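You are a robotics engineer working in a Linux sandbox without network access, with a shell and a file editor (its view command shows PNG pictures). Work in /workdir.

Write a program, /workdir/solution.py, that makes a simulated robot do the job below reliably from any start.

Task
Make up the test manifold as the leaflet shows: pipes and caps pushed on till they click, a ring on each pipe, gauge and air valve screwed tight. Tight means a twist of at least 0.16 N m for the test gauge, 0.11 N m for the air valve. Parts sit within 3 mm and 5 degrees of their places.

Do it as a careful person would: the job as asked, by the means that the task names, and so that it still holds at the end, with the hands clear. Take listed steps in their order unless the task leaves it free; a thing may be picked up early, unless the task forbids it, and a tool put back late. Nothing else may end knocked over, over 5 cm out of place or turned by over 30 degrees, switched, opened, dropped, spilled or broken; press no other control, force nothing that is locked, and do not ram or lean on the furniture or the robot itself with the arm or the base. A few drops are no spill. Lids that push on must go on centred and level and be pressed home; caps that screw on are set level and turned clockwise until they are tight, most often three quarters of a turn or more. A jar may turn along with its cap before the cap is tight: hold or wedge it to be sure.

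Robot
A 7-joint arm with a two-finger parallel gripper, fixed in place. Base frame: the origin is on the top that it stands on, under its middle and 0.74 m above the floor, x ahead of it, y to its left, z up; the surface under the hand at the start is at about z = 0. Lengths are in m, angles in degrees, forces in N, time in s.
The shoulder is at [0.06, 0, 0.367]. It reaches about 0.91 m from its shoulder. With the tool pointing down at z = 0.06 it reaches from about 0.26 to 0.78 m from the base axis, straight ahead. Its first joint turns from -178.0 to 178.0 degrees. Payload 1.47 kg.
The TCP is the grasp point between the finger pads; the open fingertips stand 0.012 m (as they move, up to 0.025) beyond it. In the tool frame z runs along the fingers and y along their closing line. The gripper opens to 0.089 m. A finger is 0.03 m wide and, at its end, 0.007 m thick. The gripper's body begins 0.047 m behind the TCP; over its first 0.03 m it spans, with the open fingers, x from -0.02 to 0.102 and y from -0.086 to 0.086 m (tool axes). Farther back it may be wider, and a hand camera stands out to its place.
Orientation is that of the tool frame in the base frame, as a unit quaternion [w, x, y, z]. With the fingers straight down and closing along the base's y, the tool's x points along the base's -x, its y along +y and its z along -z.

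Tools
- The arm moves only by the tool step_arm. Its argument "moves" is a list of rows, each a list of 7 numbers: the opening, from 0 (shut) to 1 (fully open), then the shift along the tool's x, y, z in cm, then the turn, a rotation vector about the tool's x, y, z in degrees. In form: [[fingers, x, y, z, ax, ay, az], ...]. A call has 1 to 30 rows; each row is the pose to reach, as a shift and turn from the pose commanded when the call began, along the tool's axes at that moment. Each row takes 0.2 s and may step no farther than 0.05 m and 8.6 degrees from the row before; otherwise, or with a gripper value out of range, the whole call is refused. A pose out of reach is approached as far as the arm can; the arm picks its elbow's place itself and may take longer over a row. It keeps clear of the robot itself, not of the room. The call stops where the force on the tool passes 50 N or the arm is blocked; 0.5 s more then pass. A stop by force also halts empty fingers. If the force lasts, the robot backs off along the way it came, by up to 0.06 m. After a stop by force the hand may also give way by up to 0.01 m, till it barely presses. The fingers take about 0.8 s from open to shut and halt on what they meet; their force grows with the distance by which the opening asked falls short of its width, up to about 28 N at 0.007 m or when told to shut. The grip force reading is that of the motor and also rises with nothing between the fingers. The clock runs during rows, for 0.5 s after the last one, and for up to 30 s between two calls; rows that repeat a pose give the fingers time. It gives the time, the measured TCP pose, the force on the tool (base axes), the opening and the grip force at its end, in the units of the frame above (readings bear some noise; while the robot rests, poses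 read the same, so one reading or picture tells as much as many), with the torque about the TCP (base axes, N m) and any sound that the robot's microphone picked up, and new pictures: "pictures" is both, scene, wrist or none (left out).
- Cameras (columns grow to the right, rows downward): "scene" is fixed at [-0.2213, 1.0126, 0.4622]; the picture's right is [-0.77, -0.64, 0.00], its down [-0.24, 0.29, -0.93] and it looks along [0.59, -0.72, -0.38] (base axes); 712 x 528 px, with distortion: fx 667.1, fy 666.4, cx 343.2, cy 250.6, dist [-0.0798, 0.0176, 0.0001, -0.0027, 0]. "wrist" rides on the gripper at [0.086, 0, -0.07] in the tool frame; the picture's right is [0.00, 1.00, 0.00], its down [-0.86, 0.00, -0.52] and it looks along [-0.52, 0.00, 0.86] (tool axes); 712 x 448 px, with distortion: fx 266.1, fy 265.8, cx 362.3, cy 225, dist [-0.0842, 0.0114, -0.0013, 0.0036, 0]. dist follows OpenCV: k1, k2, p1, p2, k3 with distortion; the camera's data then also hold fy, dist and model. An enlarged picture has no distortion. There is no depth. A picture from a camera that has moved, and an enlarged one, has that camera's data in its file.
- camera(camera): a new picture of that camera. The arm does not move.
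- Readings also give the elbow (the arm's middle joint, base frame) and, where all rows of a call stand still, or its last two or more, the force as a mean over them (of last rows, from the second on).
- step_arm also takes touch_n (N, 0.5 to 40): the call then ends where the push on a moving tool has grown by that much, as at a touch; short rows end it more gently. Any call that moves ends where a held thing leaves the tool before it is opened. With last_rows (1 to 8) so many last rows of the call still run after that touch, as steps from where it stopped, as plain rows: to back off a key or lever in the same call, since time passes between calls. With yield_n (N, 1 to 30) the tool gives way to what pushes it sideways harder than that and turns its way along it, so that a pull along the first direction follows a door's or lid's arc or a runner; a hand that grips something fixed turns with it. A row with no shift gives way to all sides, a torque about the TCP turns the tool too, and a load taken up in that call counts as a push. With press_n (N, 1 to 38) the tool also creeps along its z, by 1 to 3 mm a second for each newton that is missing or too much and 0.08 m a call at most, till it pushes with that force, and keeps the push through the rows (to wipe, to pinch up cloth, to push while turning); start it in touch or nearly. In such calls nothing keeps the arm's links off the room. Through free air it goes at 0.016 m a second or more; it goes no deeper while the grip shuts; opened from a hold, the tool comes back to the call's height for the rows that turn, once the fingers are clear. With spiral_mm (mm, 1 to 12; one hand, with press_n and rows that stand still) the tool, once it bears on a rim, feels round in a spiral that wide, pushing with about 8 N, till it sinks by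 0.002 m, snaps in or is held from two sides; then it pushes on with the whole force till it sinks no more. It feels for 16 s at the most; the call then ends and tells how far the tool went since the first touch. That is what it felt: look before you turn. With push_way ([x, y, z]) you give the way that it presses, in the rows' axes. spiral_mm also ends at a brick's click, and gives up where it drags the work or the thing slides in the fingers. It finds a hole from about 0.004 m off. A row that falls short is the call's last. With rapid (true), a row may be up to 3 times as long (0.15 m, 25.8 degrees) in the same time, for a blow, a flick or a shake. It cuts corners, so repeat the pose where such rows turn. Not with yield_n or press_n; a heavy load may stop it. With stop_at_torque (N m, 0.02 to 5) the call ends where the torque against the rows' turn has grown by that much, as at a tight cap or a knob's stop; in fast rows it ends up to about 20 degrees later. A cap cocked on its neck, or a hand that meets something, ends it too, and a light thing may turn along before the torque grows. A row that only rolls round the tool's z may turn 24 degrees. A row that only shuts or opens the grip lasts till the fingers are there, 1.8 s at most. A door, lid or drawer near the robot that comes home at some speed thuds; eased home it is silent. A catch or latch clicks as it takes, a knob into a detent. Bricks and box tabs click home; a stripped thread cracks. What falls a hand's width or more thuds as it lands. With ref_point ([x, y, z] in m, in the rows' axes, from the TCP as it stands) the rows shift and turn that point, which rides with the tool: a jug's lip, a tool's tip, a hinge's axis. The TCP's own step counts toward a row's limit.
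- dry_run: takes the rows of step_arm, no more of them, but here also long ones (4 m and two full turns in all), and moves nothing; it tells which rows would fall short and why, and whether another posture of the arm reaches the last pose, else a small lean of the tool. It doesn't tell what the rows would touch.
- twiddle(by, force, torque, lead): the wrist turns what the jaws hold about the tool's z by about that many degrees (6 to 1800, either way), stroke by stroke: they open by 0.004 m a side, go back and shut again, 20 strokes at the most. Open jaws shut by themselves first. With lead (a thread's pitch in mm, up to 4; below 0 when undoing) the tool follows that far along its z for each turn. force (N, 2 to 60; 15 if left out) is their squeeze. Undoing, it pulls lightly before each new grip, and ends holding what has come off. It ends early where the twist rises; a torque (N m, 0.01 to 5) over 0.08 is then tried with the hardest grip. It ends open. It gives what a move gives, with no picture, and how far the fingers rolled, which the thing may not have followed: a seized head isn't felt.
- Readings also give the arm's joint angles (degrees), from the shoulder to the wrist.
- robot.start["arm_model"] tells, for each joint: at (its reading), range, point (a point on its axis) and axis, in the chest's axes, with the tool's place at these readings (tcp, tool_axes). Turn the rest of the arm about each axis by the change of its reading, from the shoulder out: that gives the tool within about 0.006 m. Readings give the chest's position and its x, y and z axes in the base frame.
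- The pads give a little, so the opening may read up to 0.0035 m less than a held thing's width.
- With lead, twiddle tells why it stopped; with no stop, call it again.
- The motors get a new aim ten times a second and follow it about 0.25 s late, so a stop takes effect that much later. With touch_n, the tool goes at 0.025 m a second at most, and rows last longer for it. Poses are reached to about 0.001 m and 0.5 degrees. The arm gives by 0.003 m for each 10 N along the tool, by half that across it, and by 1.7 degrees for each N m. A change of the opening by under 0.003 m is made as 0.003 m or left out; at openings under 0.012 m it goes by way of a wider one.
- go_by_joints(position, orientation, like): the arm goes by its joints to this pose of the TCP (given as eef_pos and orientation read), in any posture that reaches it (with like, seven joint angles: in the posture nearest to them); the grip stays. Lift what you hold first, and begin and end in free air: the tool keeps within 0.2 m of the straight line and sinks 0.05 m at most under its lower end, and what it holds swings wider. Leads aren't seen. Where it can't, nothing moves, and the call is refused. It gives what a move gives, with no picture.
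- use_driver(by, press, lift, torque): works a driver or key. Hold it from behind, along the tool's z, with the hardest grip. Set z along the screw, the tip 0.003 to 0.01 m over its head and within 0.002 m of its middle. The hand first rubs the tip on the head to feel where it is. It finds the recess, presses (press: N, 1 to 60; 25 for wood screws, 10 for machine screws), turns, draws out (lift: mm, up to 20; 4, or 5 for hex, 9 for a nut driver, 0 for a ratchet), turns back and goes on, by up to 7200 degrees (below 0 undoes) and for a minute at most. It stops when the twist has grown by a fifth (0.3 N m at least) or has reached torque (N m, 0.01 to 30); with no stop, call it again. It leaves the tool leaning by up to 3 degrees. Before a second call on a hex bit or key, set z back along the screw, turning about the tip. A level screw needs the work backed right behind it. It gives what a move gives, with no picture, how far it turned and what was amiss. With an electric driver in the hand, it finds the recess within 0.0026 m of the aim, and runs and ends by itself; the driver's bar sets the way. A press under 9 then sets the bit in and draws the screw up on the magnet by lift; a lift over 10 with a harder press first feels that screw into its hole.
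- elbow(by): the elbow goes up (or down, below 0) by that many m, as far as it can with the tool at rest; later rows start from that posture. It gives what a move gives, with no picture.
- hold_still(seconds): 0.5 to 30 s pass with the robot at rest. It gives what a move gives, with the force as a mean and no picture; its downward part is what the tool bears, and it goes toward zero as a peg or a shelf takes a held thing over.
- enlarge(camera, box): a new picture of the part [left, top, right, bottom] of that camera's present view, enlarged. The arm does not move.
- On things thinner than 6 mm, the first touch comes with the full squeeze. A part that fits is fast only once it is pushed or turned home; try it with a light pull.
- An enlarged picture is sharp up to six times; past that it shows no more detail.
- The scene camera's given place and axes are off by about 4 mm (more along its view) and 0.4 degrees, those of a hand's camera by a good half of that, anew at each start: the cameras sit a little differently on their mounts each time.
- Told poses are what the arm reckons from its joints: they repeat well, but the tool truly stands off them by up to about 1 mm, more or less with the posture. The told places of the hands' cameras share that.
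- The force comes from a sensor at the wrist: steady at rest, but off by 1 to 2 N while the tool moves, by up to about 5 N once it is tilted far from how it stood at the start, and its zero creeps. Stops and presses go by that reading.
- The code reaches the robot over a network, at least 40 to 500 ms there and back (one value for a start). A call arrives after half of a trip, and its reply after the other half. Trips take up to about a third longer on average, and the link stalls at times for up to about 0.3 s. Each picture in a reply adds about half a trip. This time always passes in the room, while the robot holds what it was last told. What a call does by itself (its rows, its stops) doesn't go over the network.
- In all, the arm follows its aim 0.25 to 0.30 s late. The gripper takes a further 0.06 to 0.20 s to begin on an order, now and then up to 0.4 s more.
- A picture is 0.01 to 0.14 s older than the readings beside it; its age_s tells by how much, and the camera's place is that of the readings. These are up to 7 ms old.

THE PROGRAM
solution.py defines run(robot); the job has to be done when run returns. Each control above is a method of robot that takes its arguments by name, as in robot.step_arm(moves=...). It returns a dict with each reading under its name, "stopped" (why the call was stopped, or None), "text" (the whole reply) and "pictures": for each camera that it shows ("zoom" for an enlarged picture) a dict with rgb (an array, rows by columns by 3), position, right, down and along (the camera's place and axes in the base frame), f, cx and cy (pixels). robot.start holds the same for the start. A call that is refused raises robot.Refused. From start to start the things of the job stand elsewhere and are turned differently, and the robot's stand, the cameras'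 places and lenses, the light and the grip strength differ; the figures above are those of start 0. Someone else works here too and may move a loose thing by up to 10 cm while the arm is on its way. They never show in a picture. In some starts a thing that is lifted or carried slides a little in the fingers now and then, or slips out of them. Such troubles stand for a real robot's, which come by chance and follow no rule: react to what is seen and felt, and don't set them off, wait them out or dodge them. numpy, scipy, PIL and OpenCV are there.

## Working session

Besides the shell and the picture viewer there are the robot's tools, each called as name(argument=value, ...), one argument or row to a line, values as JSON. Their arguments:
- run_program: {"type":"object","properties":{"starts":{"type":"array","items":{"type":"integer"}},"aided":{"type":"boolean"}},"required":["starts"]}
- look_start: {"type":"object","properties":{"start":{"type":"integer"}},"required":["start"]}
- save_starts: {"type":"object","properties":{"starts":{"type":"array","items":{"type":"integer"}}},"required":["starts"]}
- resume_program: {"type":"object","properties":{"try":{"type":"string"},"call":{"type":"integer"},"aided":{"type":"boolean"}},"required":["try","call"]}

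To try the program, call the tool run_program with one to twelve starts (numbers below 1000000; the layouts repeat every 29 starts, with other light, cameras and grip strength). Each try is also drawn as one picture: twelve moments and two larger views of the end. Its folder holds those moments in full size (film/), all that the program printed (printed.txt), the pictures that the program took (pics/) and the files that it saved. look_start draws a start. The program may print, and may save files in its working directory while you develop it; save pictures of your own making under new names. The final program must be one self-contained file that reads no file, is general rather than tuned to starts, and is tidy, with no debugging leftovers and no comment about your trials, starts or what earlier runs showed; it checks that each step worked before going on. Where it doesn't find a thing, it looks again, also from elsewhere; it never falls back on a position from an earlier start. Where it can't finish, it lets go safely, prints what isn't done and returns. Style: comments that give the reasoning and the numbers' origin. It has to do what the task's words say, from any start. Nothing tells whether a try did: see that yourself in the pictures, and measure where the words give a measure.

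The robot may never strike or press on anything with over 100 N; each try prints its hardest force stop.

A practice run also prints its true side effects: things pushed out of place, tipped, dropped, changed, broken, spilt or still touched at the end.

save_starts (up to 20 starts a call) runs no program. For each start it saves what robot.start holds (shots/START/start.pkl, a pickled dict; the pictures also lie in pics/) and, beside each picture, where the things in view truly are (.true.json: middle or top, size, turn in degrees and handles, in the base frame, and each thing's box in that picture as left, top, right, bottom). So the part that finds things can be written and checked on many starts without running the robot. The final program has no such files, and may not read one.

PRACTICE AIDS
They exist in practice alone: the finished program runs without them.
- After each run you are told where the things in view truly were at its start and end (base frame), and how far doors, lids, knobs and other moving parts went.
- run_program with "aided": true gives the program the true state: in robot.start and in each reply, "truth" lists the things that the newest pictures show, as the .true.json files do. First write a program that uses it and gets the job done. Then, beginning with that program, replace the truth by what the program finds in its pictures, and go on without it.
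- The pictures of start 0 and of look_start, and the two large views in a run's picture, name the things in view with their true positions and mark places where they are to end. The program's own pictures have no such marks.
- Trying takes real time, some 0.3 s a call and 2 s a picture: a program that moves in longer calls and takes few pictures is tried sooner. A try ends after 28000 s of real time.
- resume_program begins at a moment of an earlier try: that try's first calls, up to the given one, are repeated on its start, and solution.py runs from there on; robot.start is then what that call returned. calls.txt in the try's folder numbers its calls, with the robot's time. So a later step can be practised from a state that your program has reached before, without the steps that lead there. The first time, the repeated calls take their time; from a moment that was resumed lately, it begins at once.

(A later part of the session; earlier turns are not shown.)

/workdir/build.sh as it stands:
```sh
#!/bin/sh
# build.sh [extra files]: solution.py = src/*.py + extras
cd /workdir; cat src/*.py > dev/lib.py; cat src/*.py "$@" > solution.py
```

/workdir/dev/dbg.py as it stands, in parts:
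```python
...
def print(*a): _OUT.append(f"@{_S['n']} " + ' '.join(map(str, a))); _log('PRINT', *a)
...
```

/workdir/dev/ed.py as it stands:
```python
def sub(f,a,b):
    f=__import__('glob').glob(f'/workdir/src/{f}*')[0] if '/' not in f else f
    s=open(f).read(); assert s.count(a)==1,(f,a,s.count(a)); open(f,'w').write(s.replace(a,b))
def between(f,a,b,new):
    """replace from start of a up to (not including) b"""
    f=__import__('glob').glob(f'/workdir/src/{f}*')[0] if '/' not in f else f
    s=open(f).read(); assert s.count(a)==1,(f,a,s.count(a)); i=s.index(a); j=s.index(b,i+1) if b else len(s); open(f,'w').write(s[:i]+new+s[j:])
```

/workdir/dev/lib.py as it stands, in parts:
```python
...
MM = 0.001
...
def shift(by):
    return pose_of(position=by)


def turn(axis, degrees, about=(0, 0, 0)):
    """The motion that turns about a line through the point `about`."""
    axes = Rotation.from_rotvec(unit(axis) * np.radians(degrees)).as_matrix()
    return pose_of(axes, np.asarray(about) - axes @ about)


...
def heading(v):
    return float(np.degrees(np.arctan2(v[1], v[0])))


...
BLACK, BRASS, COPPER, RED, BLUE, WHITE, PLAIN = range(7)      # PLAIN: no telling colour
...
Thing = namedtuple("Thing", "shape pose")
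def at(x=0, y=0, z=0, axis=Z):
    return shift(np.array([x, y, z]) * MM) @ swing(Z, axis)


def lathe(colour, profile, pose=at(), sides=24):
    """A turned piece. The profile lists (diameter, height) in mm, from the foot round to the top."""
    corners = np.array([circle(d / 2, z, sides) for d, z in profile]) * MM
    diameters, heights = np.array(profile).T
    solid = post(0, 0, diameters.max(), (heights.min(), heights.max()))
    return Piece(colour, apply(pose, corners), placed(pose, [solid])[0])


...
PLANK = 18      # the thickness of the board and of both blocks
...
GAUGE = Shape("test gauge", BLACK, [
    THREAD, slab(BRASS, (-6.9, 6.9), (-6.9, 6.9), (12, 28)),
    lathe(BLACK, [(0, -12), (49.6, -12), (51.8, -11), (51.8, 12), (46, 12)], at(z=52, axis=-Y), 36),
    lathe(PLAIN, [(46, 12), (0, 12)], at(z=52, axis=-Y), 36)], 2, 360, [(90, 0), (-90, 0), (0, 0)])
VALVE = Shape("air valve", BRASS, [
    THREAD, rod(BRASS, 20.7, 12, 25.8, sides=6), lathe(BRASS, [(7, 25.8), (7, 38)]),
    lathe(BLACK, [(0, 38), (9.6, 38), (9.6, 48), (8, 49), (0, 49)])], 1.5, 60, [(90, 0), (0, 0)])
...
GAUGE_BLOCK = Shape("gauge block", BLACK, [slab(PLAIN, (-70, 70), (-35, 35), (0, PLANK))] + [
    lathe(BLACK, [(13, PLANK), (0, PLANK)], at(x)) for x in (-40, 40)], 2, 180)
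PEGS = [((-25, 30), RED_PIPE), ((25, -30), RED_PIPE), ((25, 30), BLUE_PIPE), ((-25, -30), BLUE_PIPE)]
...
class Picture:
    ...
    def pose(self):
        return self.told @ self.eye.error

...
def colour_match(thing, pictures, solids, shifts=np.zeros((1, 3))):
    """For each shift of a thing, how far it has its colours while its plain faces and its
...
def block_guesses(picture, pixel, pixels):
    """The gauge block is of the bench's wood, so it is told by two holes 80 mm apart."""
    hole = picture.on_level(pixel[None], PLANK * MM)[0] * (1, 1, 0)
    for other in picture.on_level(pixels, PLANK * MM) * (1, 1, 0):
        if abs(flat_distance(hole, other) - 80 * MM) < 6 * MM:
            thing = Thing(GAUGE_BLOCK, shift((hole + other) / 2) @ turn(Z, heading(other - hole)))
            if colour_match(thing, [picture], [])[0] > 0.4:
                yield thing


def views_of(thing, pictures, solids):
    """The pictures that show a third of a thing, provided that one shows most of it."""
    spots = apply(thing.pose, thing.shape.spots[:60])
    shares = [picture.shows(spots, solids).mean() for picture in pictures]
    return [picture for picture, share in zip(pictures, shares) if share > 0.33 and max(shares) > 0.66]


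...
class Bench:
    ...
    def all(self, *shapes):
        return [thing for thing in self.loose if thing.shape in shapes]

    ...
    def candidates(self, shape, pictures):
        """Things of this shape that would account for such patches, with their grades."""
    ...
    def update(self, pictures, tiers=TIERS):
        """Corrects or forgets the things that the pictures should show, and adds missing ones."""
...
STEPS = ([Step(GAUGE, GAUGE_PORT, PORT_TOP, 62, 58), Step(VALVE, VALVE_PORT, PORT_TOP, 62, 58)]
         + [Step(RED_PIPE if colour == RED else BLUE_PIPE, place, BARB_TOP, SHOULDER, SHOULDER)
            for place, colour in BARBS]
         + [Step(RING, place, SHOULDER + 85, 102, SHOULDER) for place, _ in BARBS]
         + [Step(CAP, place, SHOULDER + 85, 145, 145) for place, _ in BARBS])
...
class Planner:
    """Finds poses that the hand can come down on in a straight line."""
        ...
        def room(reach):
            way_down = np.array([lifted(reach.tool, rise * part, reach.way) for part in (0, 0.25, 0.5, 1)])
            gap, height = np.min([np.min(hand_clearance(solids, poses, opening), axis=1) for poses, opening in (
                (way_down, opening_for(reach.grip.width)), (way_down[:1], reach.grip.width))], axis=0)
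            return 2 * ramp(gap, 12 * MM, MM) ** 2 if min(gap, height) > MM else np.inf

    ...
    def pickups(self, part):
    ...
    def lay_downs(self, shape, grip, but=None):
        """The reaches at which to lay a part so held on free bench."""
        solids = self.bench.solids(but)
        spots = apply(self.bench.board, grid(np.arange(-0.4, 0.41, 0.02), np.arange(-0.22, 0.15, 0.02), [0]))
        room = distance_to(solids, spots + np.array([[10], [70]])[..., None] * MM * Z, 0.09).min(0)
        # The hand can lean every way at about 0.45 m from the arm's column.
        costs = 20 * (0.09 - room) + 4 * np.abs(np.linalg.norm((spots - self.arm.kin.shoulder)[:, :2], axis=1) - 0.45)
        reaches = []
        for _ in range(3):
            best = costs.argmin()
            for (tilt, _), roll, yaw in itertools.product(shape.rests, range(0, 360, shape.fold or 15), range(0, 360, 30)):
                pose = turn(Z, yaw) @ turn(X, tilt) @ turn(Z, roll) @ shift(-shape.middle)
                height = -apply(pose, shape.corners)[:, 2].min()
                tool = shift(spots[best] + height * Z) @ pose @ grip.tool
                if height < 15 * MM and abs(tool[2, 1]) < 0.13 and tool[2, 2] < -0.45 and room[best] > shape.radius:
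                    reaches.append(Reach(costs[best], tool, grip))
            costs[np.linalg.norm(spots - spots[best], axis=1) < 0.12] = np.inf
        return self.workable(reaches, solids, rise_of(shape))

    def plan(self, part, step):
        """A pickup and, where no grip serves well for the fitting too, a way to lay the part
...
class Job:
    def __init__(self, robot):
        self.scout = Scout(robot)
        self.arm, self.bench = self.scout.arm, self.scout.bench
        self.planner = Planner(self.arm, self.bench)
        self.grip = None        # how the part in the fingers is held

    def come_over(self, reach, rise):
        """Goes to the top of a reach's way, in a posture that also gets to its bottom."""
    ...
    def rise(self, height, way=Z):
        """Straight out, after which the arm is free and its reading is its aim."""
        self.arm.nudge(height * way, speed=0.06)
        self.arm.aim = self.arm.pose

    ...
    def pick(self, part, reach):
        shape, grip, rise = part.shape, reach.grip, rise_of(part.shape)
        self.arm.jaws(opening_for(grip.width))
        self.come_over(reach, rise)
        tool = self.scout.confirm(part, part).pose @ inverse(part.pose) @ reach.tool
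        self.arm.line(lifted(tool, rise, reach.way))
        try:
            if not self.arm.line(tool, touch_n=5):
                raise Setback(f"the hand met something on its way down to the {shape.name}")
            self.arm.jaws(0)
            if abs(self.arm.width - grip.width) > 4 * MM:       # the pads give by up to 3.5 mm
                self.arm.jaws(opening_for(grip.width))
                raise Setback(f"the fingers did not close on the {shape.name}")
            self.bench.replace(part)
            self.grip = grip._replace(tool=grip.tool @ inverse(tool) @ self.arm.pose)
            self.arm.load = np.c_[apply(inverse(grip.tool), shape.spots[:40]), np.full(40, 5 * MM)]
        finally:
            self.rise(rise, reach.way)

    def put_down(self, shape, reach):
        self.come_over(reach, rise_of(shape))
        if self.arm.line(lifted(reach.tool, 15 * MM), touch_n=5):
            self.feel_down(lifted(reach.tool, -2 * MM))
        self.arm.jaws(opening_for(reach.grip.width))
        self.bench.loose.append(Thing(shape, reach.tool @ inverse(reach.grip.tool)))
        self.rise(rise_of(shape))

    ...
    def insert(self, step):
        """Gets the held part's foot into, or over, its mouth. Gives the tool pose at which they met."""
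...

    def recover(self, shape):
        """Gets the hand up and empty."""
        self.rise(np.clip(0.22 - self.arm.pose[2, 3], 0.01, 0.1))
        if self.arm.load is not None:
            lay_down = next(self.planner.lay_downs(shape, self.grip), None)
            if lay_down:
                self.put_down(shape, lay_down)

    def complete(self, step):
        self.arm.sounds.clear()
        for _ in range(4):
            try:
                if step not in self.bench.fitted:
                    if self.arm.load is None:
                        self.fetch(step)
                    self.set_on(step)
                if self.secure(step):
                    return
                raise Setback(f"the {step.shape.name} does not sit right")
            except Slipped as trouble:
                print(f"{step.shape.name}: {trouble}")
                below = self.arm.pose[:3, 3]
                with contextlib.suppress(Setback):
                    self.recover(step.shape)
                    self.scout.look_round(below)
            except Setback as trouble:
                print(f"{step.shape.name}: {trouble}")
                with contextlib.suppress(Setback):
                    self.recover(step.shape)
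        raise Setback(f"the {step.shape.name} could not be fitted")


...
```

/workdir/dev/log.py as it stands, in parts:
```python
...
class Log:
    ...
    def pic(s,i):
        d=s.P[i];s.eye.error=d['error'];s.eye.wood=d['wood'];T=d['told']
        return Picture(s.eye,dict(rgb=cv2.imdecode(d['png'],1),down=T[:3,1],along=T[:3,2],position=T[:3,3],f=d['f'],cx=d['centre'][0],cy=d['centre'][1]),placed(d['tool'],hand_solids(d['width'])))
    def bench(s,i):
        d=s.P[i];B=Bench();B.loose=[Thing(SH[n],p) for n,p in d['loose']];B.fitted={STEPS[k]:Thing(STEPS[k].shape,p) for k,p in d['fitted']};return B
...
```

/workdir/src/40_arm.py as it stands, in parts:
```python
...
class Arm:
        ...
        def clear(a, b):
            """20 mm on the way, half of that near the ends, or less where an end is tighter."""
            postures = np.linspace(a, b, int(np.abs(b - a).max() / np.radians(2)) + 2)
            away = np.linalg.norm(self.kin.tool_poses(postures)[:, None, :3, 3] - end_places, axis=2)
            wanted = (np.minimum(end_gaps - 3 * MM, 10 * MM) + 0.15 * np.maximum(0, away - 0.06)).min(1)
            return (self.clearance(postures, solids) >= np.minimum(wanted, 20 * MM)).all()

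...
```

```bash
cd /workdir && export OMP_NUM_THREADS=1 OPENBLAS_NUM_THREADS=1; PYTHONPATH=dev python - <<'E'
from ed import *
sub('35','''    lathe(BLACK, [(13, PLANK), (0, PLANK)], at(x)) for x in (-40, 40)], 2, 180)''','''    lathe(BLACK, [(13.5, PLANK), (0, PLANK)], at(x)) for x in (-35, 45)], 2, 360)''')
between('55','''            thing = Thing(GAUGE_BLOCK''','''

def views_of''','''            for side in (0, 180):
                thing = Thing(GAUGE_BLOCK, shift((hole + other) / 2) @ turn(Z, heading(other - hole) + side) @ at(-5))
                if colour_match(thing, [picture], [])[0] > 0.4:
                    yield thing
''')
sub('70','''                if height < 15 * MM and abs(tool[2, 1]) < 0.13 and tool[2, 2] < -0.45 and room[best] > shape.radius:''',
'''                steady = tilt or shape not in (GAUGE, VALVE)        # these two would topple off their threads
                if steady and abs(tool[2, 1]) < 0.13 and tool[2, 2] < -0.45 and room[best] > shape.radius:''')
sub('90','''        self.grip = None        # how the part in the fingers is held
''','''        self.grip = None        # how the part in the fingers is held
        self.source = None      # the reach at which it was taken
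''')
sub('90','''            self.arm.load = np.c_[''','''            self.source = reach._replace(tool=tool)
            self.arm.load = np.c_[''')
between('90','''    def recover(self''','''    def complete''','''    def recover(self, shape):
        """Gets the hand up and empty: a held part goes onto free bench, or else back where it was."""
        self.rise(np.clip(0.22 - self.arm.pose[2, 3], 0.01, 0.1))
        if self.arm.load is not None:
            self.put_down(shape, next(self.planner.lay_downs(shape, self.grip), self.source))

''')
sub('90','''        self.arm.sounds.clear()
        for _ in range(4):''','''        self.arm.sounds.clear()
        for _ in range(6):''')
E
./build.sh dev/dbg.py; rm -f runs/*/bench.pkl; cat tmp/t7.py; timeout 300 python - <<'E'
import sys; sys.path.insert(0,'dev')
from log import *
import time
L=Log('015_start18')
pics=[L.pic(i) for i in range(1,7)];L.pic(19)
B=L.bench(19);B.loose=[t for t in B.loose if t.shape is not GAUGE_BLOCK]
print([(round(m,2),(t.pose[:3,3]*1000).round(1)) for m,t in B.candidates(GAUGE_BLOCK,pics)])
B.update(pics,[[GAUGE_BLOCK]])
L.arm.obstacles=B.solids
P=Planner(L.arm,B);v,=B.all(VALVE)
t=time.time()
for r in P.pickups(v): print(round(r.cost,2),r.grip.width,r.grip.firm,r.tool[:3,2].round(2),r.way.round(2))
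print(P.plan(v,STEPS[1]),time.time()-t)
E
```

```text
import sys; sys.path.insert(0,'dev')
from vis import *
import time
for n in map(int,sys.argv[1:]):
    eye,P,TH,b,pics=ready(n);B=Bench();C=[];oc=B.candidates
    def cand(s,p):
        t=time.time();r=oc(s,p);C.extend(r);T.append(round(time.time()-t));return r
    B.candidates=cand;T=[]
    B.update(pics);txt=[]
    for t in B.loose:
        sc=([m for m,x in C if x is t]+[0])[0]
        d=min([np.linalg.norm(t.pose[:3,3]-o.pose[:3,3]) for o in TH if o.shape is t.shape]+[1])*1000
        txt.append(f"{t.shape.name[:4]} {sc:.2f}"+(f" OFF{d:.0f}" if d>5 and t.shape not in(TAPE,SPOOL) else ''))
    miss=[(o.shape.name,centre_of(o).round(2).tolist()) for o in TH if o.shape is not PEG_BLOCK and not any(k.shape is o.shape and np.linalg.norm(centre_of(k)-centre_of(o))<.01 for k in B.loose)]
    W=[(round(float(m),2),x.shape.name) for m,x in C if x.shape not in(TAPE,SPOOL) and not any(o.shape is x.shape and np.linalg.norm(x.pose[:3,3]-o.pose[:3,3])<.006 for o in TH)]
    print(n,T,', '.join(txt),'\n   MISS',miss,'WRONG',sorted(W)[::-1][:4])
[(np.float64(0.69), array([361. , -36.2,   0. ])), (np.float64(0.61), array([360.7, -45.8,   0. ])), (np.float64(0.14), array([343.7, -31.1,   0. ])), (np.float64(0.13), array([339.1, -40.1,   0. ])), (np.float64(0.11), array([395. , -13.9,   0. ])), (np.float64(0.1), array([401.1, -24.2,   0. ]))]
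3.63 0.049 False [-0.  0. -1.] [0. 0. 1.]
3.63 0.049 False [-0.  0. -1.] [0. 0. 1.]
4.59 0.049 False [-0.03 -0.26 -0.97] [0. 0. 1.]
4.89 0.049 False [-0.03 -0.26 -0.97] [0. 0. 1.]
(Reach(cost=np.float64(3.630055141391415), tool=array([[ 1.08489966e-01,  9.94097544e-01, -1.16869256e-10,
         3.91436528e-01],
       [ 9.94097544e-01, -1.08489966e-01,  1.27544241e-11,
        -1.29042660e-01],
       [-5.54754181e-27, -1.17563168e-10, -1.00000000e+00,
         2.57340907e-02],
       [ 0.00000000e+00,  0.00000000e+00,  0.00000000e+00,
         1.00000000e+00]]), grip=Grip(tool=array([[ 1.00000000e+00,  1.23566075e-17, -3.68678865e-11,
        -1.00000000e-02],
       [-3.68678865e-11,  7.67835634e-26, -1.00000000e+00,
         1.67707305e-02],
       [-5.35747103e-17,  1.00000000e+00,  1.29246971e-25,
         2.45000000e-02],
       [ 0.00000000e+00,  0.00000000e+00,  0.00000000e+00,
         1.00000000e+00]]), width=0.049, firm=False), way=array([0., 0., 1.])), Reach(cost=np.float64(0.045041607290187025), tool=array([[ 8.66025404e-01,  5.00000000e-01, -3.19284152e-11,
         7.22089326e-02],
       [ 5.00000000e-01, -8.66025404e-01, -1.84341355e-11,
         4.55907537e-01],
       [-3.68678865e-11,  2.22044605e-16, -1.00000000e+00,
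         2.57340944e-02],
       [ 0.00000000e+00,  0.00000000e+00,  0.00000000e+00,
         1.00000000e+00]]), grip=Grip(tool=array([[ 1.00000000e+00,  1.23566075e-17, -3.68678865e-11,
        -1.00000000e-02],
       [-3.68678865e-11,  7.67835634e-26, -1.00000000e+00,
         1.67707305e-02],
       [-5.35747103e-17,  1.00000000e+00,  1.29246971e-25,
         2.45000000e-02],
       [ 0.00000000e+00,  0.00000000e+00,  0.00000000e+00,
         1.00000000e+00]]), width=0.049, firm=False), way=array([0., 0., 1.]))) 5.856175661087036
```

run_program(
  starts=[0,1,2,3,4,5,6,7,8,9,16,18],
  aided=true,
)

```text
start 0: the program ran to its end; ended at 1096 s after 614 calls; force stops 0; side effects: none; picture: runs/016_start0/film.png
truly, at the start (base frame, m): black crimp ring middle [0.517, 0.611, 0.004], turned -76.0 degrees; black crimp ring middle [0.191, 0.346, 0.004], turned -85.0 degrees; black crimp ring middle [0.36, 0.723, 0.004], turned 36.0 degrees; black crimp ring middle [0.307, 0.584, 0.004], turned -130.0 degrees; blue pipe stub middle [0.367, 0.621, 0.061], turned -89.0 degrees; blue pipe stub middle [0.427, 0.571, 0.061], turned -89.0 degrees; red pipe stub middle [0.367, 0.571, 0.061], turned -89.0 degrees; red pipe stub middle [0.427, 0.621, 0.061], turned -89.0 degrees; push-fit cap middle [0.476, 0.227, 0.014], turned -172.0 degrees; push-fit cap middle [0.308, 0.094, 0.014], turned 158.0 degrees; push-fit cap middle [0.361, -0.076, 0.014], turned 72.0 degrees; push-fit cap middle [0.221, -0.084, 0.014], turned -161.0 degrees; test gauge middle [0.328, 0.011, 0.012], turned -50.0 degrees; gauge block middle [0.42, 0.04, 0.01], turned -90.0 degrees; leaflet middle [0.621, 0.315, 0.133], turned -92.0 degrees; thread tape spool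 middle [0.65, -0.1, 0.008], turned -90.0 degrees
truly, at the end (base frame, m): black crimp ring middle [0.31, 0.34, 0.086], turned 26.0 degrees; black crimp ring middle [0.391, 0.295, 0.086], turned -176.0 degrees; black crimp ring middle [0.39, 0.205, 0.086], turned 151.0 degrees; black crimp ring middle [0.31, 0.25, 0.086], turned -65.0 degrees; blue pipe stub middle [0.311, 0.34, 0.125], turned 91.0 degrees; blue pipe stub middle [0.311, 0.25, 0.125], turned 122.0 degrees; red pipe stub middle [0.391, 0.295, 0.125], turned 93.0 degrees; red pipe stub middle [0.39, 0.205, 0.125], turned 110.0 degrees; push-fit cap middle [0.39, 0.205, 0.159], turned 119.0 degrees; push-fit cap middle [0.311, 0.34, 0.159], turned 57.0 degrees; push-fit cap middle [0.311, 0.25, 0.159], turned 94.0 degrees; push-fit cap middle [0.391, 0.295, 0.159], turned 66.0 degrees; test gauge middle [0.391, 0.385, 0.097], turned -89.0 degrees; air valve middle [0.311, 0.43, 0.083], turned 175.0 degrees; manifold board middle [0.351, 0.32, 0.041], turned -90.0 degrees; leaflet middle [0.621, 0.315, 0.133], turned -92.0 degrees
@610 The manifold is made up.
calls 610 pics 91 robot 1096s cpu 104s real 1252s

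start 1: the program ran to its end; ended at 408 s after 189 calls; force stops 0; side effects: none; picture: runs/016_start1/film.png
truly, at the start (base frame, m): black crimp ring middle [0.645, -0.404, 0.004], turned -18.0 degrees; black crimp ring middle [0.452, -0.463, 0.004], turned 140.0 degrees; black crimp ring middle [0.64, -0.538, 0.004], turned -57.0 degrees; black crimp ring middle [0.455, -0.168, 0.004], turned -137.0 degrees; blue pipe stub middle [0.652, -0.267, 0.061], turned 173.0 degrees; blue pipe stub middle [0.595, -0.321, 0.061], turned 173.0 degrees; red pipe stub middle [0.602, -0.261, 0.061], turned 173.0 degrees; red pipe stub middle [0.645, -0.327, 0.061], turned 173.0 degrees; push-fit cap middle [0.401, -0.179, 0.014], turned 135.0 degrees; push-fit cap middle [0.14, -0.303, 0.014], turned 26.0 degrees; push-fit cap middle [0.01, -0.621, 0.014], turned -22.0 degrees; push-fit cap middle [-0.028, -0.216, 0.014], turned -82.0 degrees; test gauge middle [0.348, -0.478, 0.012], turned -140.0 degrees; air valve middle [0.215, -0.155, 0.009], turned -144.0 degrees; manifold board middle [0.37, -0.35, 0.041], turned 180.0 degrees; peg block middle [0.623, -0.294, 0.017], turned 173.0 degrees
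truly, at the end (base frame, m): black crimp ring middle [0.645, -0.404, 0.004], turned -18.0 degrees; black crimp ring middle [0.452, -0.463, 0.004], turned 140.0 degrees; black crimp ring middle [0.64, -0.538, 0.004], turned -57.0 degrees; black crimp ring middle [0.455, -0.168, 0.004], turned -137.0 degrees; blue pipe stub middle [0.652, -0.267, 0.061], turned 173.0 degrees; blue pipe stub middle [0.595, -0.321, 0.061], turned 173.0 degrees; red pipe stub middle [0.602, -0.261, 0.061], turned 173.0 degrees; red pipe stub middle [0.645, -0.327, 0.061], turned 173.0 degrees; push-fit cap middle [0.401, -0.179, 0.014], turned 135.0 degrees; push-fit cap middle [0.14, -0.303, 0.014], turned 26.0 degrees; push-fit cap middle [0.01, -0.621, 0.014], turned -22.0 degrees; push-fit cap middle [-0.028, -0.216, 0.014], turned -82.0 degrees; test gauge middle [0.438, -0.392, 0.108], turned -12.0 degrees; air valve middle [0.215, -0.155, 0.009], turned -144.0 degrees; peg block middle [0.623, -0.294, 0.017], turned 173.0 degrees
@83 test gauge: the test gauge does not sit right
@104 test gauge: no test gauge is found that the hand can take
@125 test gauge: no test gauge is found that the hand can take
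@146 test gauge: no test gauge is found that the hand can take
@167 test gauge: no test gauge is found that the hand can take
@188 test gauge: no test gauge is found that the hand can take
@189 Stopped: the test gauge could not be fitted. Not done: test gauge, air valve, red pipe, red pipe, blue pipe, blue pipe, ring, ring, ring, ring, cap, cap, cap, cap.
calls 189 pics 48 robot 408s cpu 118s real 612s

start 2: the program ran to its end; ended at 1088 s after 587 calls; force stops 0; side effects: none; picture: runs/016_start2/film.png
truly, at the start (base frame, m): black crimp ring middle [0.108, 0.321, 0.004], turned 137.0 degrees; black crimp ring middle [0.072, 0.498, 0.004], turned -57.0 degrees; black crimp ring middle [0.085, 0.454, 0.004], turned -150.0 degrees; black crimp ring middle [0.136, 0.516, 0.004], turned -80.0 degrees; blue pipe stub middle [0.289, 0.55, 0.061], turned -103.0 degrees; blue pipe stub middle [0.335, 0.487, 0.061], turned -103.0 degrees; red pipe stub middle [0.277, 0.501, 0.061], turned -103.0 degrees; red pipe stub middle [0.347, 0.536, 0.061], turned -103.0 degrees; push-fit cap middle [0.132, 0.262, 0.014], turned -40.0 degrees; push-fit cap middle [0.393, -0.031, 0.014], turned -89.0 degrees; push-fit cap middle [0.386, 0.266, 0.014], turned 31.0 degrees; push-fit cap middle [0.388, 0.151, 0.014], turned 68.0 degrees; test gauge middle [0.361, -0.178, 0.012], turned 168.0 degrees; air valve middle [0.197, -0.152, 0.009], turned 61.0 degrees; leaflet middle [0.527, 0.268, 0.133], turned -87.0 degrees; gauge block middle [0.32, -0.01, 0.01], turned -90.0 degrees
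truly, at the end (base frame, m): black crimp ring middle [0.285, 0.15, 0.086], turned 60.0 degrees; black crimp ring middle [0.208, 0.287, 0.086], turned 76.0 degrees; black crimp ring middle [0.287, 0.241, 0.086], turned 152.0 degrees; black crimp ring middle [0.206, 0.197, 0.086], turned 159.0 degrees; blue pipe stub middle [0.207, 0.287, 0.125], turned 82.0 degrees; blue pipe stub middle [0.206, 0.197, 0.125], turned 162.0 degrees; red pipe stub middle [0.287, 0.24, 0.125], turned 60.0 degrees; red pipe stub middle [0.285, 0.15, 0.125], turned 98.0 degrees; push-fit cap middle [0.207, 0.287, 0.159], turned -95.0 degrees; push-fit cap middle [0.285, 0.15, 0.159], turned -137.0 degrees; push-fit cap middle [0.206, 0.197, 0.159], turned 145.0 degrees; push-fit cap middle [0.287, 0.24, 0.159], turned -14.0 degrees; test gauge middle [0.288, 0.33, 0.097], turned -105.0 degrees; air valve middle [0.209, 0.377, 0.083], turned 157.0 degrees; manifold board middle [0.247, 0.266, 0.041], turned -91.0 degrees; leaflet middle [0.527, 0.268, 0.133], turned -87.0 degrees
@587 The manifold is made up.
calls 587 pics 91 robot 1088s cpu 122s real 1303s

start 3: the program ran to its end; ended at 539 s after 275 calls; force stops 0; side effects: none; picture: runs/016_start3/film.png
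truly, at the start (base frame, m): black crimp ring middle [0.467, 0.247, 0.004], turned -1.0 degrees; black crimp ring middle [0.593, 0.379, 0.004], turned -62.0 degrees; black crimp ring middle [0.5, -0.128, 0.004], turned -31.0 degrees; black crimp ring middle [0.682, 0.337, 0.004], turned 109.0 degrees; blue pipe stub middle [0.606, 0.246, 0.061], turned -129.0 degrees; blue pipe stub middle [0.622, 0.169, 0.061], turned -129.0 degrees; red pipe stub middle [0.575, 0.207, 0.061], turned -129.0 degrees; red pipe stub middle [0.653, 0.208, 0.061], turned -129.0 degrees; push-fit cap middle [0.35, 0.094, 0.014], turned -2.0 degrees; push-fit cap middle [0.25, 0.051, 0.014], turned -2.0 degrees; push-fit cap middle [0.16, -0.201, 0.014], turned -134.0 degrees; push-fit cap middle [0.216, -0.13, 0.014], turned 47.0 degrees; test gauge middle [0.256, -0.176, 0.012], turned 134.0 degrees; air valve middle [0.408, -0.172, 0.009], turned -39.0 degrees; manifold board middle [0.438, 0.014, 0.041], turned -135.0 degrees; peg block middle [0.614, 0.208, 0.017], turned -129.0 degrees
truly, at the end (base frame, m): black crimp ring middle [0.467, 0.247, 0.004], turned -1.0 degrees; black crimp ring middle [0.593, 0.379, 0.004], turned -62.0 degrees; black crimp ring middle [0.5, -0.128, 0.004], turned -31.0 degrees; black crimp ring middle [0.682, 0.337, 0.004], turned 109.0 degrees; blue pipe stub middle [0.606, 0.245, 0.061], turned -107.0 degrees; blue pipe stub middle [0.622, 0.169, 0.061], turned -129.0 degrees; red pipe stub middle [0.575, 0.206, 0.061], turned -129.0 degrees; red pipe stub middle [0.653, 0.208, 0.061], turned -129.0 degrees; push-fit cap middle [0.35, 0.094, 0.014], turned -2.0 degrees; push-fit cap middle [0.25, 0.051, 0.014], turned -2.0 degrees; push-fit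 cap middle [0.16, -0.201, 0.014], turned -134.0 degrees; push-fit cap middle [0.216, -0.13, 0.014], turned 47.0 degrees; test gauge middle [0.513, 0.032, 0.097], turned -132.0 degrees; air valve middle [0.634, 0.242, 0.027], turned 52.0 degrees; peg block middle [0.614, 0.207, 0.017], turned -129.0 degrees; leaflet middle [0.635, -0.183, 0.133], turned -135.0 degrees
@156 air valve: the part slipped out of the fingers
@181 air valve: no air valve is found that the hand can take
@204 air valve: no air valve is found that the hand can take
@224 air valve: no air valve is found that the hand can take
@246 air valve: no air valve is found that the hand can take
@268 air valve: no air valve is found that the hand can take
@269 Stopped: the air valve could not be fitted. Not done: air valve, red pipe, red pipe, blue pipe, blue pipe, ring, ring, ring, ring, cap, cap, cap, cap.
calls 269 pics 53 robot 539s cpu 100s real 791s

start 4: the program ran to its end; ended at 1233 s after 583 calls; force stops 0; side effects: none; picture: runs/016_start4/film.png
truly, at the start (base frame, m): black crimp ring middle [0.238, -0.066, 0.004], turned 93.0 degrees; black crimp ring middle [0.368, 0.278, 0.004], turned 117.0 degrees; black crimp ring middle [0.188, -0.168, 0.004], turned -142.0 degrees; black crimp ring middle [0.291, 0.285, 0.004], turned 115.0 degrees; blue pipe stub middle [0.327, 0.155, 0.061], turned -97.0 degrees; blue pipe stub middle [0.38, 0.097, 0.061], turned -97.0 degrees; red pipe stub middle [0.321, 0.105, 0.061], turned -97.0 degrees; red pipe stub middle [0.387, 0.147, 0.061], turned -97.0 degrees; push-fit cap middle [0.196, 0.03, 0.014], turned 8.0 degrees; push-fit cap middle [0.137, -0.396, 0.014], turned 97.0 degrees; push-fit cap middle [0.546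, -0.419, 0.014], turned -77.0 degrees; push-fit cap middle [0.18, -0.119, 0.014], turned -54.0 degrees; test gauge middle [0.453, -0.555, 0.012], turned -28.0 degrees; air valve middle [0.34, -0.372, 0.009], turned -133.0 degrees; gauge block middle [0.42, -0.41, 0.01], turned -90.0 degrees; manifold board middle [0.35, -0.13, 0.041], turned -90.0 degrees
truly, at the end (base frame, m): black crimp ring middle [0.388, -0.158, 0.086], turned -63.0 degrees; black crimp ring middle [0.387, -0.247, 0.086], turned 13.0 degrees; black crimp ring middle [0.309, -0.112, 0.086], turned -76.0 degrees; black crimp ring middle [0.307, -0.202, 0.086], turned 27.0 degrees; blue pipe stub middle [0.309, -0.112, 0.125], turned 176.0 degrees; blue pipe stub middle [0.307, -0.202, 0.125], turned 57.0 degrees; red pipe stub middle [0.388, -0.158, 0.125], turned 165.0 degrees; red pipe stub middle [0.387, -0.248, 0.125], turned 40.0 degrees; push-fit cap middle [0.309, -0.112, 0.159], turned -120.0 degrees; push-fit cap middle [0.388, -0.158, 0.159], turned 30.0 degrees; push-fit cap middle [0.387, -0.248, 0.159], turned -156.0 degrees; push-fit cap middle [0.307, -0.202, 0.159], turned -142.0 degrees; test gauge middle [0.389, -0.068, 0.097], turned -92.0 degrees; air valve middle [0.31, -0.022, 0.083], turned 150.0 degrees; manifold board middle [0.348, -0.132, 0.041], turned -91.0 degrees; gauge block middle [0.42, -0.41, 0.01], turned -90.0 degrees
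@583 The manifold is made up.
calls 583 pics 89 robot 1232s cpu 135s real 1430s

start 5: the program ran to its end; ended at 396 s after 207 calls; force stops 0; side effects: none; picture: runs/016_start5/film.png
truly, at the start (base frame, m): black crimp ring middle [0.66, 0.249, 0.004], turned 56.0 degrees; black crimp ring middle [0.542, 0.125, 0.004], turned -143.0 degrees; black crimp ring middle [0.62, 0.212, 0.004], turned -155.0 degrees; black crimp ring middle [0.36, 0.257, 0.004], turned 94.0 degrees; blue pipe stub middle [0.683, 0.122, 0.061], turned -137.0 degrees; blue pipe stub middle [0.687, 0.044, 0.061], turned -137.0 degrees; red pipe stub middle [0.646, 0.088, 0.061], turned -137.0 degrees; red pipe stub middle [0.724, 0.078, 0.061], turned -137.0 degrees; push-fit cap middle [0.375, 0.143, 0.014], turned 81.0 degrees; push-fit cap middle [0.21, -0.122, 0.014], turned -154.0 degrees; push-fit cap middle [0.268, -0.012, 0.014], turned -133.0 degrees; push-fit cap middle [0.164, -0.082, 0.014], turned 132.0 degrees; test gauge middle [0.311, -0.385, 0.012], turned -70.0 degrees; air valve middle [0.14, -0.223, 0.009], turned 80.0 degrees; manifold board middle [0.438, -0.057, 0.041], turned -135.0 degrees; peg block middle [0.685, 0.083, 0.017], turned -137.0 degrees
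truly, at the end (base frame, m): black crimp ring middle [0.66, 0.249, 0.004], turned 56.0 degrees; black crimp ring middle [0.542, 0.125, 0.004], turned -143.0 degrees; black crimp ring middle [0.62, 0.212, 0.004], turned -155.0 degrees; black crimp ring middle [0.36, 0.257, 0.004], turned 94.0 degrees; blue pipe stub middle [0.683, 0.122, 0.061], turned -137.0 degrees; blue pipe stub middle [0.687, 0.044, 0.061], turned -137.0 degrees; red pipe stub middle [0.646, 0.088, 0.061], turned -137.0 degrees; red pipe stub middle [0.724, 0.078, 0.061], turned -137.0 degrees; push-fit cap middle [0.375, 0.143, 0.014], turned 81.0 degrees; push-fit cap middle [0.21, -0.122, 0.014], turned -154.0 degrees; push-fit cap middle [0.268, -0.012, 0.014], turned -133.0 degrees; push-fit cap middle [0.164, -0.082, 0.014], turned 132.0 degrees; test gauge middle [0.528, -0.043, 0.099], turned -135.0 degrees; air valve middle [0.14, -0.223, 0.009], turned 80.0 degrees; peg block middle [0.685, 0.083, 0.017], turned -137.0 degrees; leaflet middle [0.671, -0.227, 0.133], turned -135.0 degrees
@96 test gauge: the test gauge does not sit right
@118 test gauge: no test gauge is found that the hand can take
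@140 test gauge: no test gauge is found that the hand can take
@162 test gauge: no test gauge is found that the hand can take
@184 test gauge: no test gauge is found that the hand can take
@206 test gauge: no test gauge is found that the hand can take
@207 Stopped: the test gauge could not be fitted. Not done: test gauge, air valve, red pipe, red pipe, blue pipe, blue pipe, ring, ring, ring, ring, cap, cap, cap, cap.
calls 207 pics 51 robot 396s cpu 162s real 701s

start 6: the program ran to its end; ended at 1109 s after 592 calls; force stops 0; side effects: none; picture: runs/016_start6/film.png
truly, at the start (base frame, m): black crimp ring middle [0.294, 0.105, 0.004], turned -33.0 degrees; black crimp ring middle [0.375, 0.066, 0.004], turned 36.0 degrees; black crimp ring middle [0.446, 0.192, 0.004], turned -96.0 degrees; black crimp ring middle [0.467, 0.295, 0.004], turned 2.0 degrees; blue pipe stub middle [0.604, 0.221, 0.061], turned -151.0 degrees; blue pipe stub middle [0.589, 0.145, 0.061], turned -151.0 degrees; red pipe stub middle [0.56, 0.197, 0.061], turned -151.0 degrees; red pipe stub middle [0.633, 0.169, 0.061], turned -151.0 degrees; push-fit cap middle [0.198, -0.142, 0.014], turned -66.0 degrees; push-fit cap middle [0.42, -0.251, 0.014], turned -130.0 degrees; push-fit cap middle [0.455, -0.217, 0.014], turned 76.0 degrees; push-fit cap middle [0.267, -0.18, 0.014], turned 95.0 degrees; test gauge middle [0.208, -0.439, 0.012], turned 179.0 degrees; air valve middle [0.533, -0.18, 0.009], turned 165.0 degrees; peg block middle [0.597, 0.183, 0.017], turned -151.0 degrees; manifold board middle [0.438, -0.057, 0.041], turned -135.0 degrees
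truly, at the end (base frame, m): black crimp ring middle [0.449, -0.104, 0.086], turned 13.0 degrees; black crimp ring middle [0.424, -0.015, 0.086], turned 50.0 degrees; black crimp ring middle [0.385, -0.167, 0.086], turned -19.0 degrees; black crimp ring middle [0.36, -0.079, 0.086], turned -111.0 degrees; blue pipe stub middle [0.424, -0.015, 0.125], turned 41.0 degrees; blue pipe stub middle [0.36, -0.079, 0.125], turned 122.0 degrees; red pipe stub middle [0.449, -0.104, 0.125], turned 168.0 degrees; red pipe stub middle [0.385, -0.167, 0.125], turned 167.0 degrees; push-fit cap middle [0.385, -0.167, 0.159], turned 180.0 degrees; push-fit cap middle [0.36, -0.079, 0.159], turned 90.0 degrees; push-fit cap middle [0.424, -0.015, 0.159], turned -41.0 degrees; push-fit cap middle [0.449, -0.104, 0.159], turned -36.0 degrees; test gauge middle [0.512, -0.04, 0.097], turned -135.0 degrees; air valve middle [0.488, 0.049, 0.083], turned -27.0 degrees; manifold board middle [0.438, -0.058, 0.041], turned -135.0 degrees; leaflet middle [0.659, -0.255, 0.133], turned -135.0 degrees
@491 cap: the cap is not where it was
@591 The manifold is made up.
calls 591 pics 93 robot 1108s cpu 114s real 1269s

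start 7: the program ran to its end; ended at 1232 s after 623 calls; force stops 0; side effects: none; picture: runs/016_start7/film.png
truly, at the start (base frame, m): black crimp ring middle [0.421, 0.443, 0.004], turned -47.0 degrees; black crimp ring middle [0.369, 0.694, 0.004], turned 28.0 degrees; black crimp ring middle [0.091, 0.559, 0.004], turned 2.0 degrees; black crimp ring middle [0.114, 0.459, 0.004], turned 90.0 degrees; blue pipe stub middle [0.235, 0.6, 0.061], turned -103.0 degrees; blue pipe stub middle [0.283, 0.537, 0.061], turned -103.0 degrees; red pipe stub middle [0.224, 0.551, 0.061], turned -103.0 degrees; red pipe stub middle [0.294, 0.586, 0.061], turned -103.0 degrees; push-fit cap middle [0.345, -0.069, 0.014], turned 15.0 degrees; push-fit cap middle [0.186, 0.267, 0.014], turned -9.0 degrees; push-fit cap middle [0.451, 0.046, 0.014], turned 35.0 degrees; test gauge middle [0.327, 0.094, 0.039], turned -89.0 degrees; air valve middle [0.295, -0.034, 0.009], turned 167.0 degrees; peg block middle [0.259, 0.569, 0.017], turned -103.0 degrees; manifold board middle [0.3, 0.32, 0.041], turned -90.0 degrees
truly, at the end (base frame, m): black crimp ring middle [0.257, 0.248, 0.086], turned -31.0 degrees; black crimp ring middle [0.258, 0.338, 0.086], turned -135.0 degrees; black crimp ring middle [0.338, 0.293, 0.086], turned -28.0 degrees; black crimp ring middle [0.336, 0.202, 0.086], turned 179.0 degrees; blue pipe stub middle [0.258, 0.338, 0.125], turned 85.0 degrees; blue pipe stub middle [0.257, 0.248, 0.125], turned 65.0 degrees; red pipe stub middle [0.337, 0.292, 0.125], turned 61.0 degrees; red pipe stub middle [0.336, 0.202, 0.125], turned 100.0 degrees; push-fit cap middle [0.337, 0.292, 0.159], turned -102.0 degrees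; push-fit cap middle [0.258, 0.338, 0.159], turned -87.0 degrees; push-fit cap middle [0.257, 0.248, 0.159], turned -65.0 degrees; push-fit cap middle [0.336, 0.202, 0.159], turned -24.0 degrees; test gauge middle [0.338, 0.382, 0.097], turned -89.0 degrees; air valve middle [0.259, 0.428, 0.083], turned -40.0 degrees; manifold board middle [0.298, 0.318, 0.041], turned -91.0 degrees; leaflet middle [0.575, 0.331, 0.133], turned -89.0 degrees
@309 blue pipe: the part slipped out of the fingers
@359 ring: the fingers did not close on the ring
@372 ring: the fingers did not close on the ring
@623 The manifold is made up.
calls 623 pics 97 robot 1231s cpu 111s real 1364s

start 8: the program ran to its end; ended at 1057 s after 579 calls; force stops 0; side effects: none; picture: runs/016_start8/film.png
truly, at the start (base frame, m): black crimp ring middle [0.748, 0.254, 0.004], turned 82.0 degrees; black crimp ring middle [0.48, 0.207, 0.004], turned 46.0 degrees; black crimp ring middle [0.544, -0.043, 0.004], turned 170.0 degrees; black crimp ring middle [0.593, 0.26, 0.004], turned -50.0 degrees; blue pipe stub middle [0.642, 0.222, 0.061], turned -143.0 degrees; blue pipe stub middle [0.639, 0.144, 0.061], turned -143.0 degrees; red pipe stub middle [0.602, 0.191, 0.061], turned -143.0 degrees; red pipe stub middle [0.678, 0.174, 0.061], turned -143.0 degrees; push-fit cap middle [0.312, 0.177, 0.014], turned 177.0 degrees; push-fit cap middle [0.253, -0.088, 0.014], turned 66.0 degrees; push-fit cap middle [0.455, -0.162, 0.014], turned 54.0 degrees; push-fit cap middle [0.177, -0.108, 0.014], turned -34.0 degrees; test gauge middle [0.147, -0.232, 0.012], turned -17.0 degrees; air valve middle [0.498, -0.122, 0.009], turned -27.0 degrees; manifold board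 middle [0.438, 0.014, 0.041], turned -135.0 degrees; leaflet middle [0.645, -0.195, 0.133], turned -136.0 degrees
truly, at the end (base frame, m): black crimp ring middle [0.45, -0.032, 0.086], turned 0.0 degrees; black crimp ring middle [0.426, 0.056, 0.086], turned 12.0 degrees; black crimp ring middle [0.387, -0.095, 0.086], turned -118.0 degrees; black crimp ring middle [0.362, -0.007, 0.086], turned -85.0 degrees; blue pipe stub middle [0.425, 0.057, 0.125], turned 36.0 degrees; blue pipe stub middle [0.362, -0.007, 0.125], turned 36.0 degrees; red pipe stub middle [0.45, -0.032, 0.125], turned 12.0 degrees; red pipe stub middle [0.386, -0.095, 0.125], turned 34.0 degrees; push-fit cap middle [0.45, -0.032, 0.159], turned 60.0 degrees; push-fit cap middle [0.362, -0.007, 0.159], turned -2.0 degrees; push-fit cap middle [0.386, -0.095, 0.159], turned -79.0 degrees; push-fit cap middle [0.425, 0.057, 0.159], turned -136.0 degrees; test gauge middle [0.514, 0.032, 0.097], turned -134.0 degrees; air valve middle [0.489, 0.12, 0.083], turned -21.0 degrees; manifold board middle [0.439, 0.014, 0.041], turned -135.0 degrees; leaflet middle [0.645, -0.195, 0.133], turned -136.0 degrees
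@440 cap: the fingers did not close on the cap
@578 The manifold is made up.
calls 578 pics 92 robot 1056s cpu 88s real 1254s

start 9: the program ran to its end; ended at 641 s after 290 calls; force stops 0; side effects: none; picture: runs/016_start9/film.png
truly, at the start (base frame, m): black crimp ring middle [0.448, 0.151, 0.004], turned 111.0 degrees; black crimp ring middle [0.166, 0.072, 0.004], turned 101.0 degrees; black crimp ring middle [0.343, -0.019, 0.004], turned -97.0 degrees; black crimp ring middle [0.286, 0.192, 0.004], turned -28.0 degrees; blue pipe stub middle [0.322, 0.108, 0.061], turned -82.0 degrees; blue pipe stub middle [0.388, 0.066, 0.061], turned -82.0 degrees; red pipe stub middle [0.329, 0.058, 0.061], turned -82.0 degrees; red pipe stub middle [0.381, 0.116, 0.061], turned -82.0 degrees; push-fit cap middle [0.494, -0.314, 0.014], turned 2.0 degrees; push-fit cap middle [0.266, -0.455, 0.014], turned 169.0 degrees; push-fit cap middle [0.239, -0.188, 0.014], turned -96.0 degrees; push-fit cap middle [0.296, -0.51, 0.014], turned 35.0 degrees; test gauge middle [0.606, -0.47, 0.012], turned 132.0 degrees; air valve middle [0.53, -0.591, 0.009], turned 47.0 degrees; peg block middle [0.355, 0.087, 0.017], turned -82.0 degrees; blue tape roll middle [0.64, 0.22, 0.024], turned -90.0 degrees
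truly, at the end (base frame, m): black crimp ring middle [0.448, 0.151, 0.004], turned 111.0 degrees; black crimp ring middle [0.166, 0.072, 0.004], turned 101.0 degrees; black crimp ring middle [0.343, -0.019, 0.004], turned -97.0 degrees; black crimp ring middle [0.286, 0.192, 0.004], turned -28.0 degrees; blue pipe stub middle [0.322, 0.108, 0.061], turned -82.0 degrees; blue pipe stub middle [0.388, 0.066, 0.061], turned -82.0 degrees; red pipe stub middle [0.329, 0.058, 0.061], turned -82.0 degrees; red pipe stub middle [0.381, 0.116, 0.061], turned -82.0 degrees; push-fit cap middle [0.494, -0.314, 0.014], turned 2.0 degrees; push-fit cap middle [0.266, -0.455, 0.014], turned 169.0 degrees; push-fit cap middle [0.239, -0.188, 0.014], turned -96.0 degrees; push-fit cap middle [0.296, -0.51, 0.014], turned 35.0 degrees; test gauge middle [0.39, -0.165, 0.097], turned -90.0 degrees; air valve middle [0.353, -0.093, 0.028], turned -36.0 degrees; blue tape roll middle [0.64, 0.22, 0.024], turned -90.0 degrees; peg block middle [0.355, 0.087, 0.017], turned -82.0 degrees
@189 air valve: the air valve does not sit right
@209 air valve: no air valve is found that the hand can take
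@229 air valve: no air valve is found that the hand can take
@249 air valve: no air valve is found that the hand can take
@269 air valve: no air valve is found that the hand can take
@289 air valve: no air valve is found that the hand can take
@290 Stopped: the air valve could not be fitted. Not done: air valve, red pipe, red pipe, blue pipe, blue pipe, ring, ring, ring, ring, cap, cap, cap, cap.
calls 290 pics 59 robot 641s cpu 98s real 822s

start 16: the program ran to its end; ended at 943 s after 443 calls; force stops 0; side effects: none; picture: runs/016_start16/film.png
truly, at the start (base frame, m): black crimp ring middle [0.223, 0.371, 0.004], turned 149.0 degrees; black crimp ring middle [0.14, 0.34, 0.004], turned -29.0 degrees; black crimp ring middle [0.306, 0.43, 0.004], turned 32.0 degrees; black crimp ring middle [0.495, 0.271, 0.004], turned -176.0 degrees; blue pipe stub middle [0.394, 0.514, 0.061], turned -111.0 degrees; blue pipe stub middle [0.432, 0.446, 0.061], turned -111.0 degrees; red pipe stub middle [0.376, 0.467, 0.061], turned -111.0 degrees; red pipe stub middle [0.45, 0.492, 0.061], turned -111.0 degrees; push-fit cap middle [0.154, 0.265, 0.014], turned -102.0 degrees; push-fit cap middle [0.236, 0.287, 0.014], turned -57.0 degrees; push-fit cap middle [0.467, 0.067, 0.014], turned 95.0 degrees; push-fit cap middle [0.424, -0.12, 0.014], turned -148.0 degrees; test gauge middle [0.296, -0.154, 0.039], turned 152.0 degrees; air valve middle [0.259, -0.06, 0.009], turned 19.0 degrees; manifold board middle [0.35, 0.17, 0.041], turned -90.0 degrees; peg block middle [0.413, 0.48, 0.017], turned -111.0 degrees
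truly, at the end (base frame, m): black crimp ring middle [0.223, 0.371, 0.004], turned 149.0 degrees; black crimp ring middle [0.389, 0.145, 0.086], turned -9.0 degrees; black crimp ring middle [0.308, 0.189, 0.086], turned 75.0 degrees; blue pipe stub middle [0.308, 0.189, 0.125], turned 133.0 degrees; blue pipe stub middle [0.309, 0.099, 0.125], turned 171.0 degrees; red pipe stub middle [0.389, 0.145, 0.125], turned 101.0 degrees; red pipe stub middle [0.389, 0.055, 0.125], turned 143.0 degrees; push-fit cap middle [0.154, 0.265, 0.014], turned -102.0 degrees; push-fit cap middle [0.236, 0.287, 0.014], turned -57.0 degrees; push-fit cap middle [0.467, 0.067, 0.014], turned 95.0 degrees; push-fit cap middle [0.424, -0.12, 0.014], turned -148.0 degrees; test gauge middle [0.388, 0.235, 0.097], turned -88.0 degrees; air valve middle [0.308, 0.279, 0.083], turned 23.0 degrees; peg block middle [0.413, 0.48, 0.017], turned -111.0 degrees; manifold board middle [0.349, 0.17, 0.041], turned -90.0 degrees
@402 ring: the ring is not where it was
@410 ring: the ring is not where it was
@418 ring: the ring is not where it was
@426 ring: the ring is not where it was
@434 ring: the ring is not where it was
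@442 ring: the ring is not where it was
@443 Stopped: the ring could not be fitted. Not done: ring, cap, cap, cap, cap.
calls 443 pics 74 robot 943s cpu 126s real 1043s

start 18: the program ran to its end; ended at 1128 s after 613 calls; force stops 0; side effects: none; picture: runs/016_start18/film.png
truly, at the start (base frame, m): black crimp ring middle [0.478, 0.533, 0.004], turned 101.0 degrees; black crimp ring middle [0.158, 0.232, 0.004], turned 165.0 degrees; black crimp ring middle [0.189, 0.608, 0.004], turned -107.0 degrees; black crimp ring middle [0.132, 0.371, 0.004], turned 88.0 degrees; blue pipe stub middle [0.334, 0.545, 0.061], turned -104.0 degrees; blue pipe stub middle [0.38, 0.482, 0.061], turned -104.0 degrees; red pipe stub middle [0.322, 0.497, 0.061], turned -104.0 degrees; red pipe stub middle [0.392, 0.531, 0.061], turned -104.0 degrees; push-fit cap middle [0.432, 0.258, 0.014], turned 34.0 degrees; push-fit cap middle [0.318, -0.159, 0.014], turned 129.0 degrees; push-fit cap middle [0.259, -0.18, 0.014], turned 127.0 degrees; test gauge middle [0.467, -0.037, 0.012], turned -32.0 degrees; air valve middle [0.392, -0.12, 0.009], turned 85.0 degrees; leaflet middle [0.579, 0.233, 0.133], turned -91.0 degrees; manifold board middle [0.3, 0.22, 0.041], turned -90.0 degrees; gauge block middle [0.36, -0.037, 0.01], turned -91.0 degrees
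truly, at the end (base frame, m): black crimp ring middle [0.261, 0.15, 0.086], turned 132.0 degrees; black crimp ring middle [0.261, 0.24, 0.086], turned -42.0 degrees; black crimp ring middle [0.341, 0.105, 0.086], turned -91.0 degrees; black crimp ring middle [0.341, 0.194, 0.086], turned 43.0 degrees; blue pipe stub middle [0.261, 0.24, 0.125], turned 126.0 degrees; blue pipe stub middle [0.261, 0.15, 0.125], turned 156.0 degrees; red pipe stub middle [0.341, 0.194, 0.125], turned 73.0 degrees; red pipe stub middle [0.341, 0.104, 0.125], turned 115.0 degrees; push-fit cap middle [0.261, 0.24, 0.159], turned -72.0 degrees; push-fit cap middle [0.261, 0.15, 0.159], turned -38.0 degrees; push-fit cap middle [0.341, 0.104, 0.159], turned -163.0 degrees; push-fit cap middle [0.341, 0.194, 0.159], turned 26.0 degrees; test gauge middle [0.342, 0.284, 0.097], turned -92.0 degrees; air valve middle [0.262, 0.33, 0.083], turned -24.0 degrees; manifold board middle [0.301, 0.22, 0.041], turned -90.0 degrees; leaflet middle [0.579, 0.233, 0.133], turned -91.0 degrees
@610 The manifold is made up.
calls 610 pics 93 robot 1127s cpu 116s real 1283s
```

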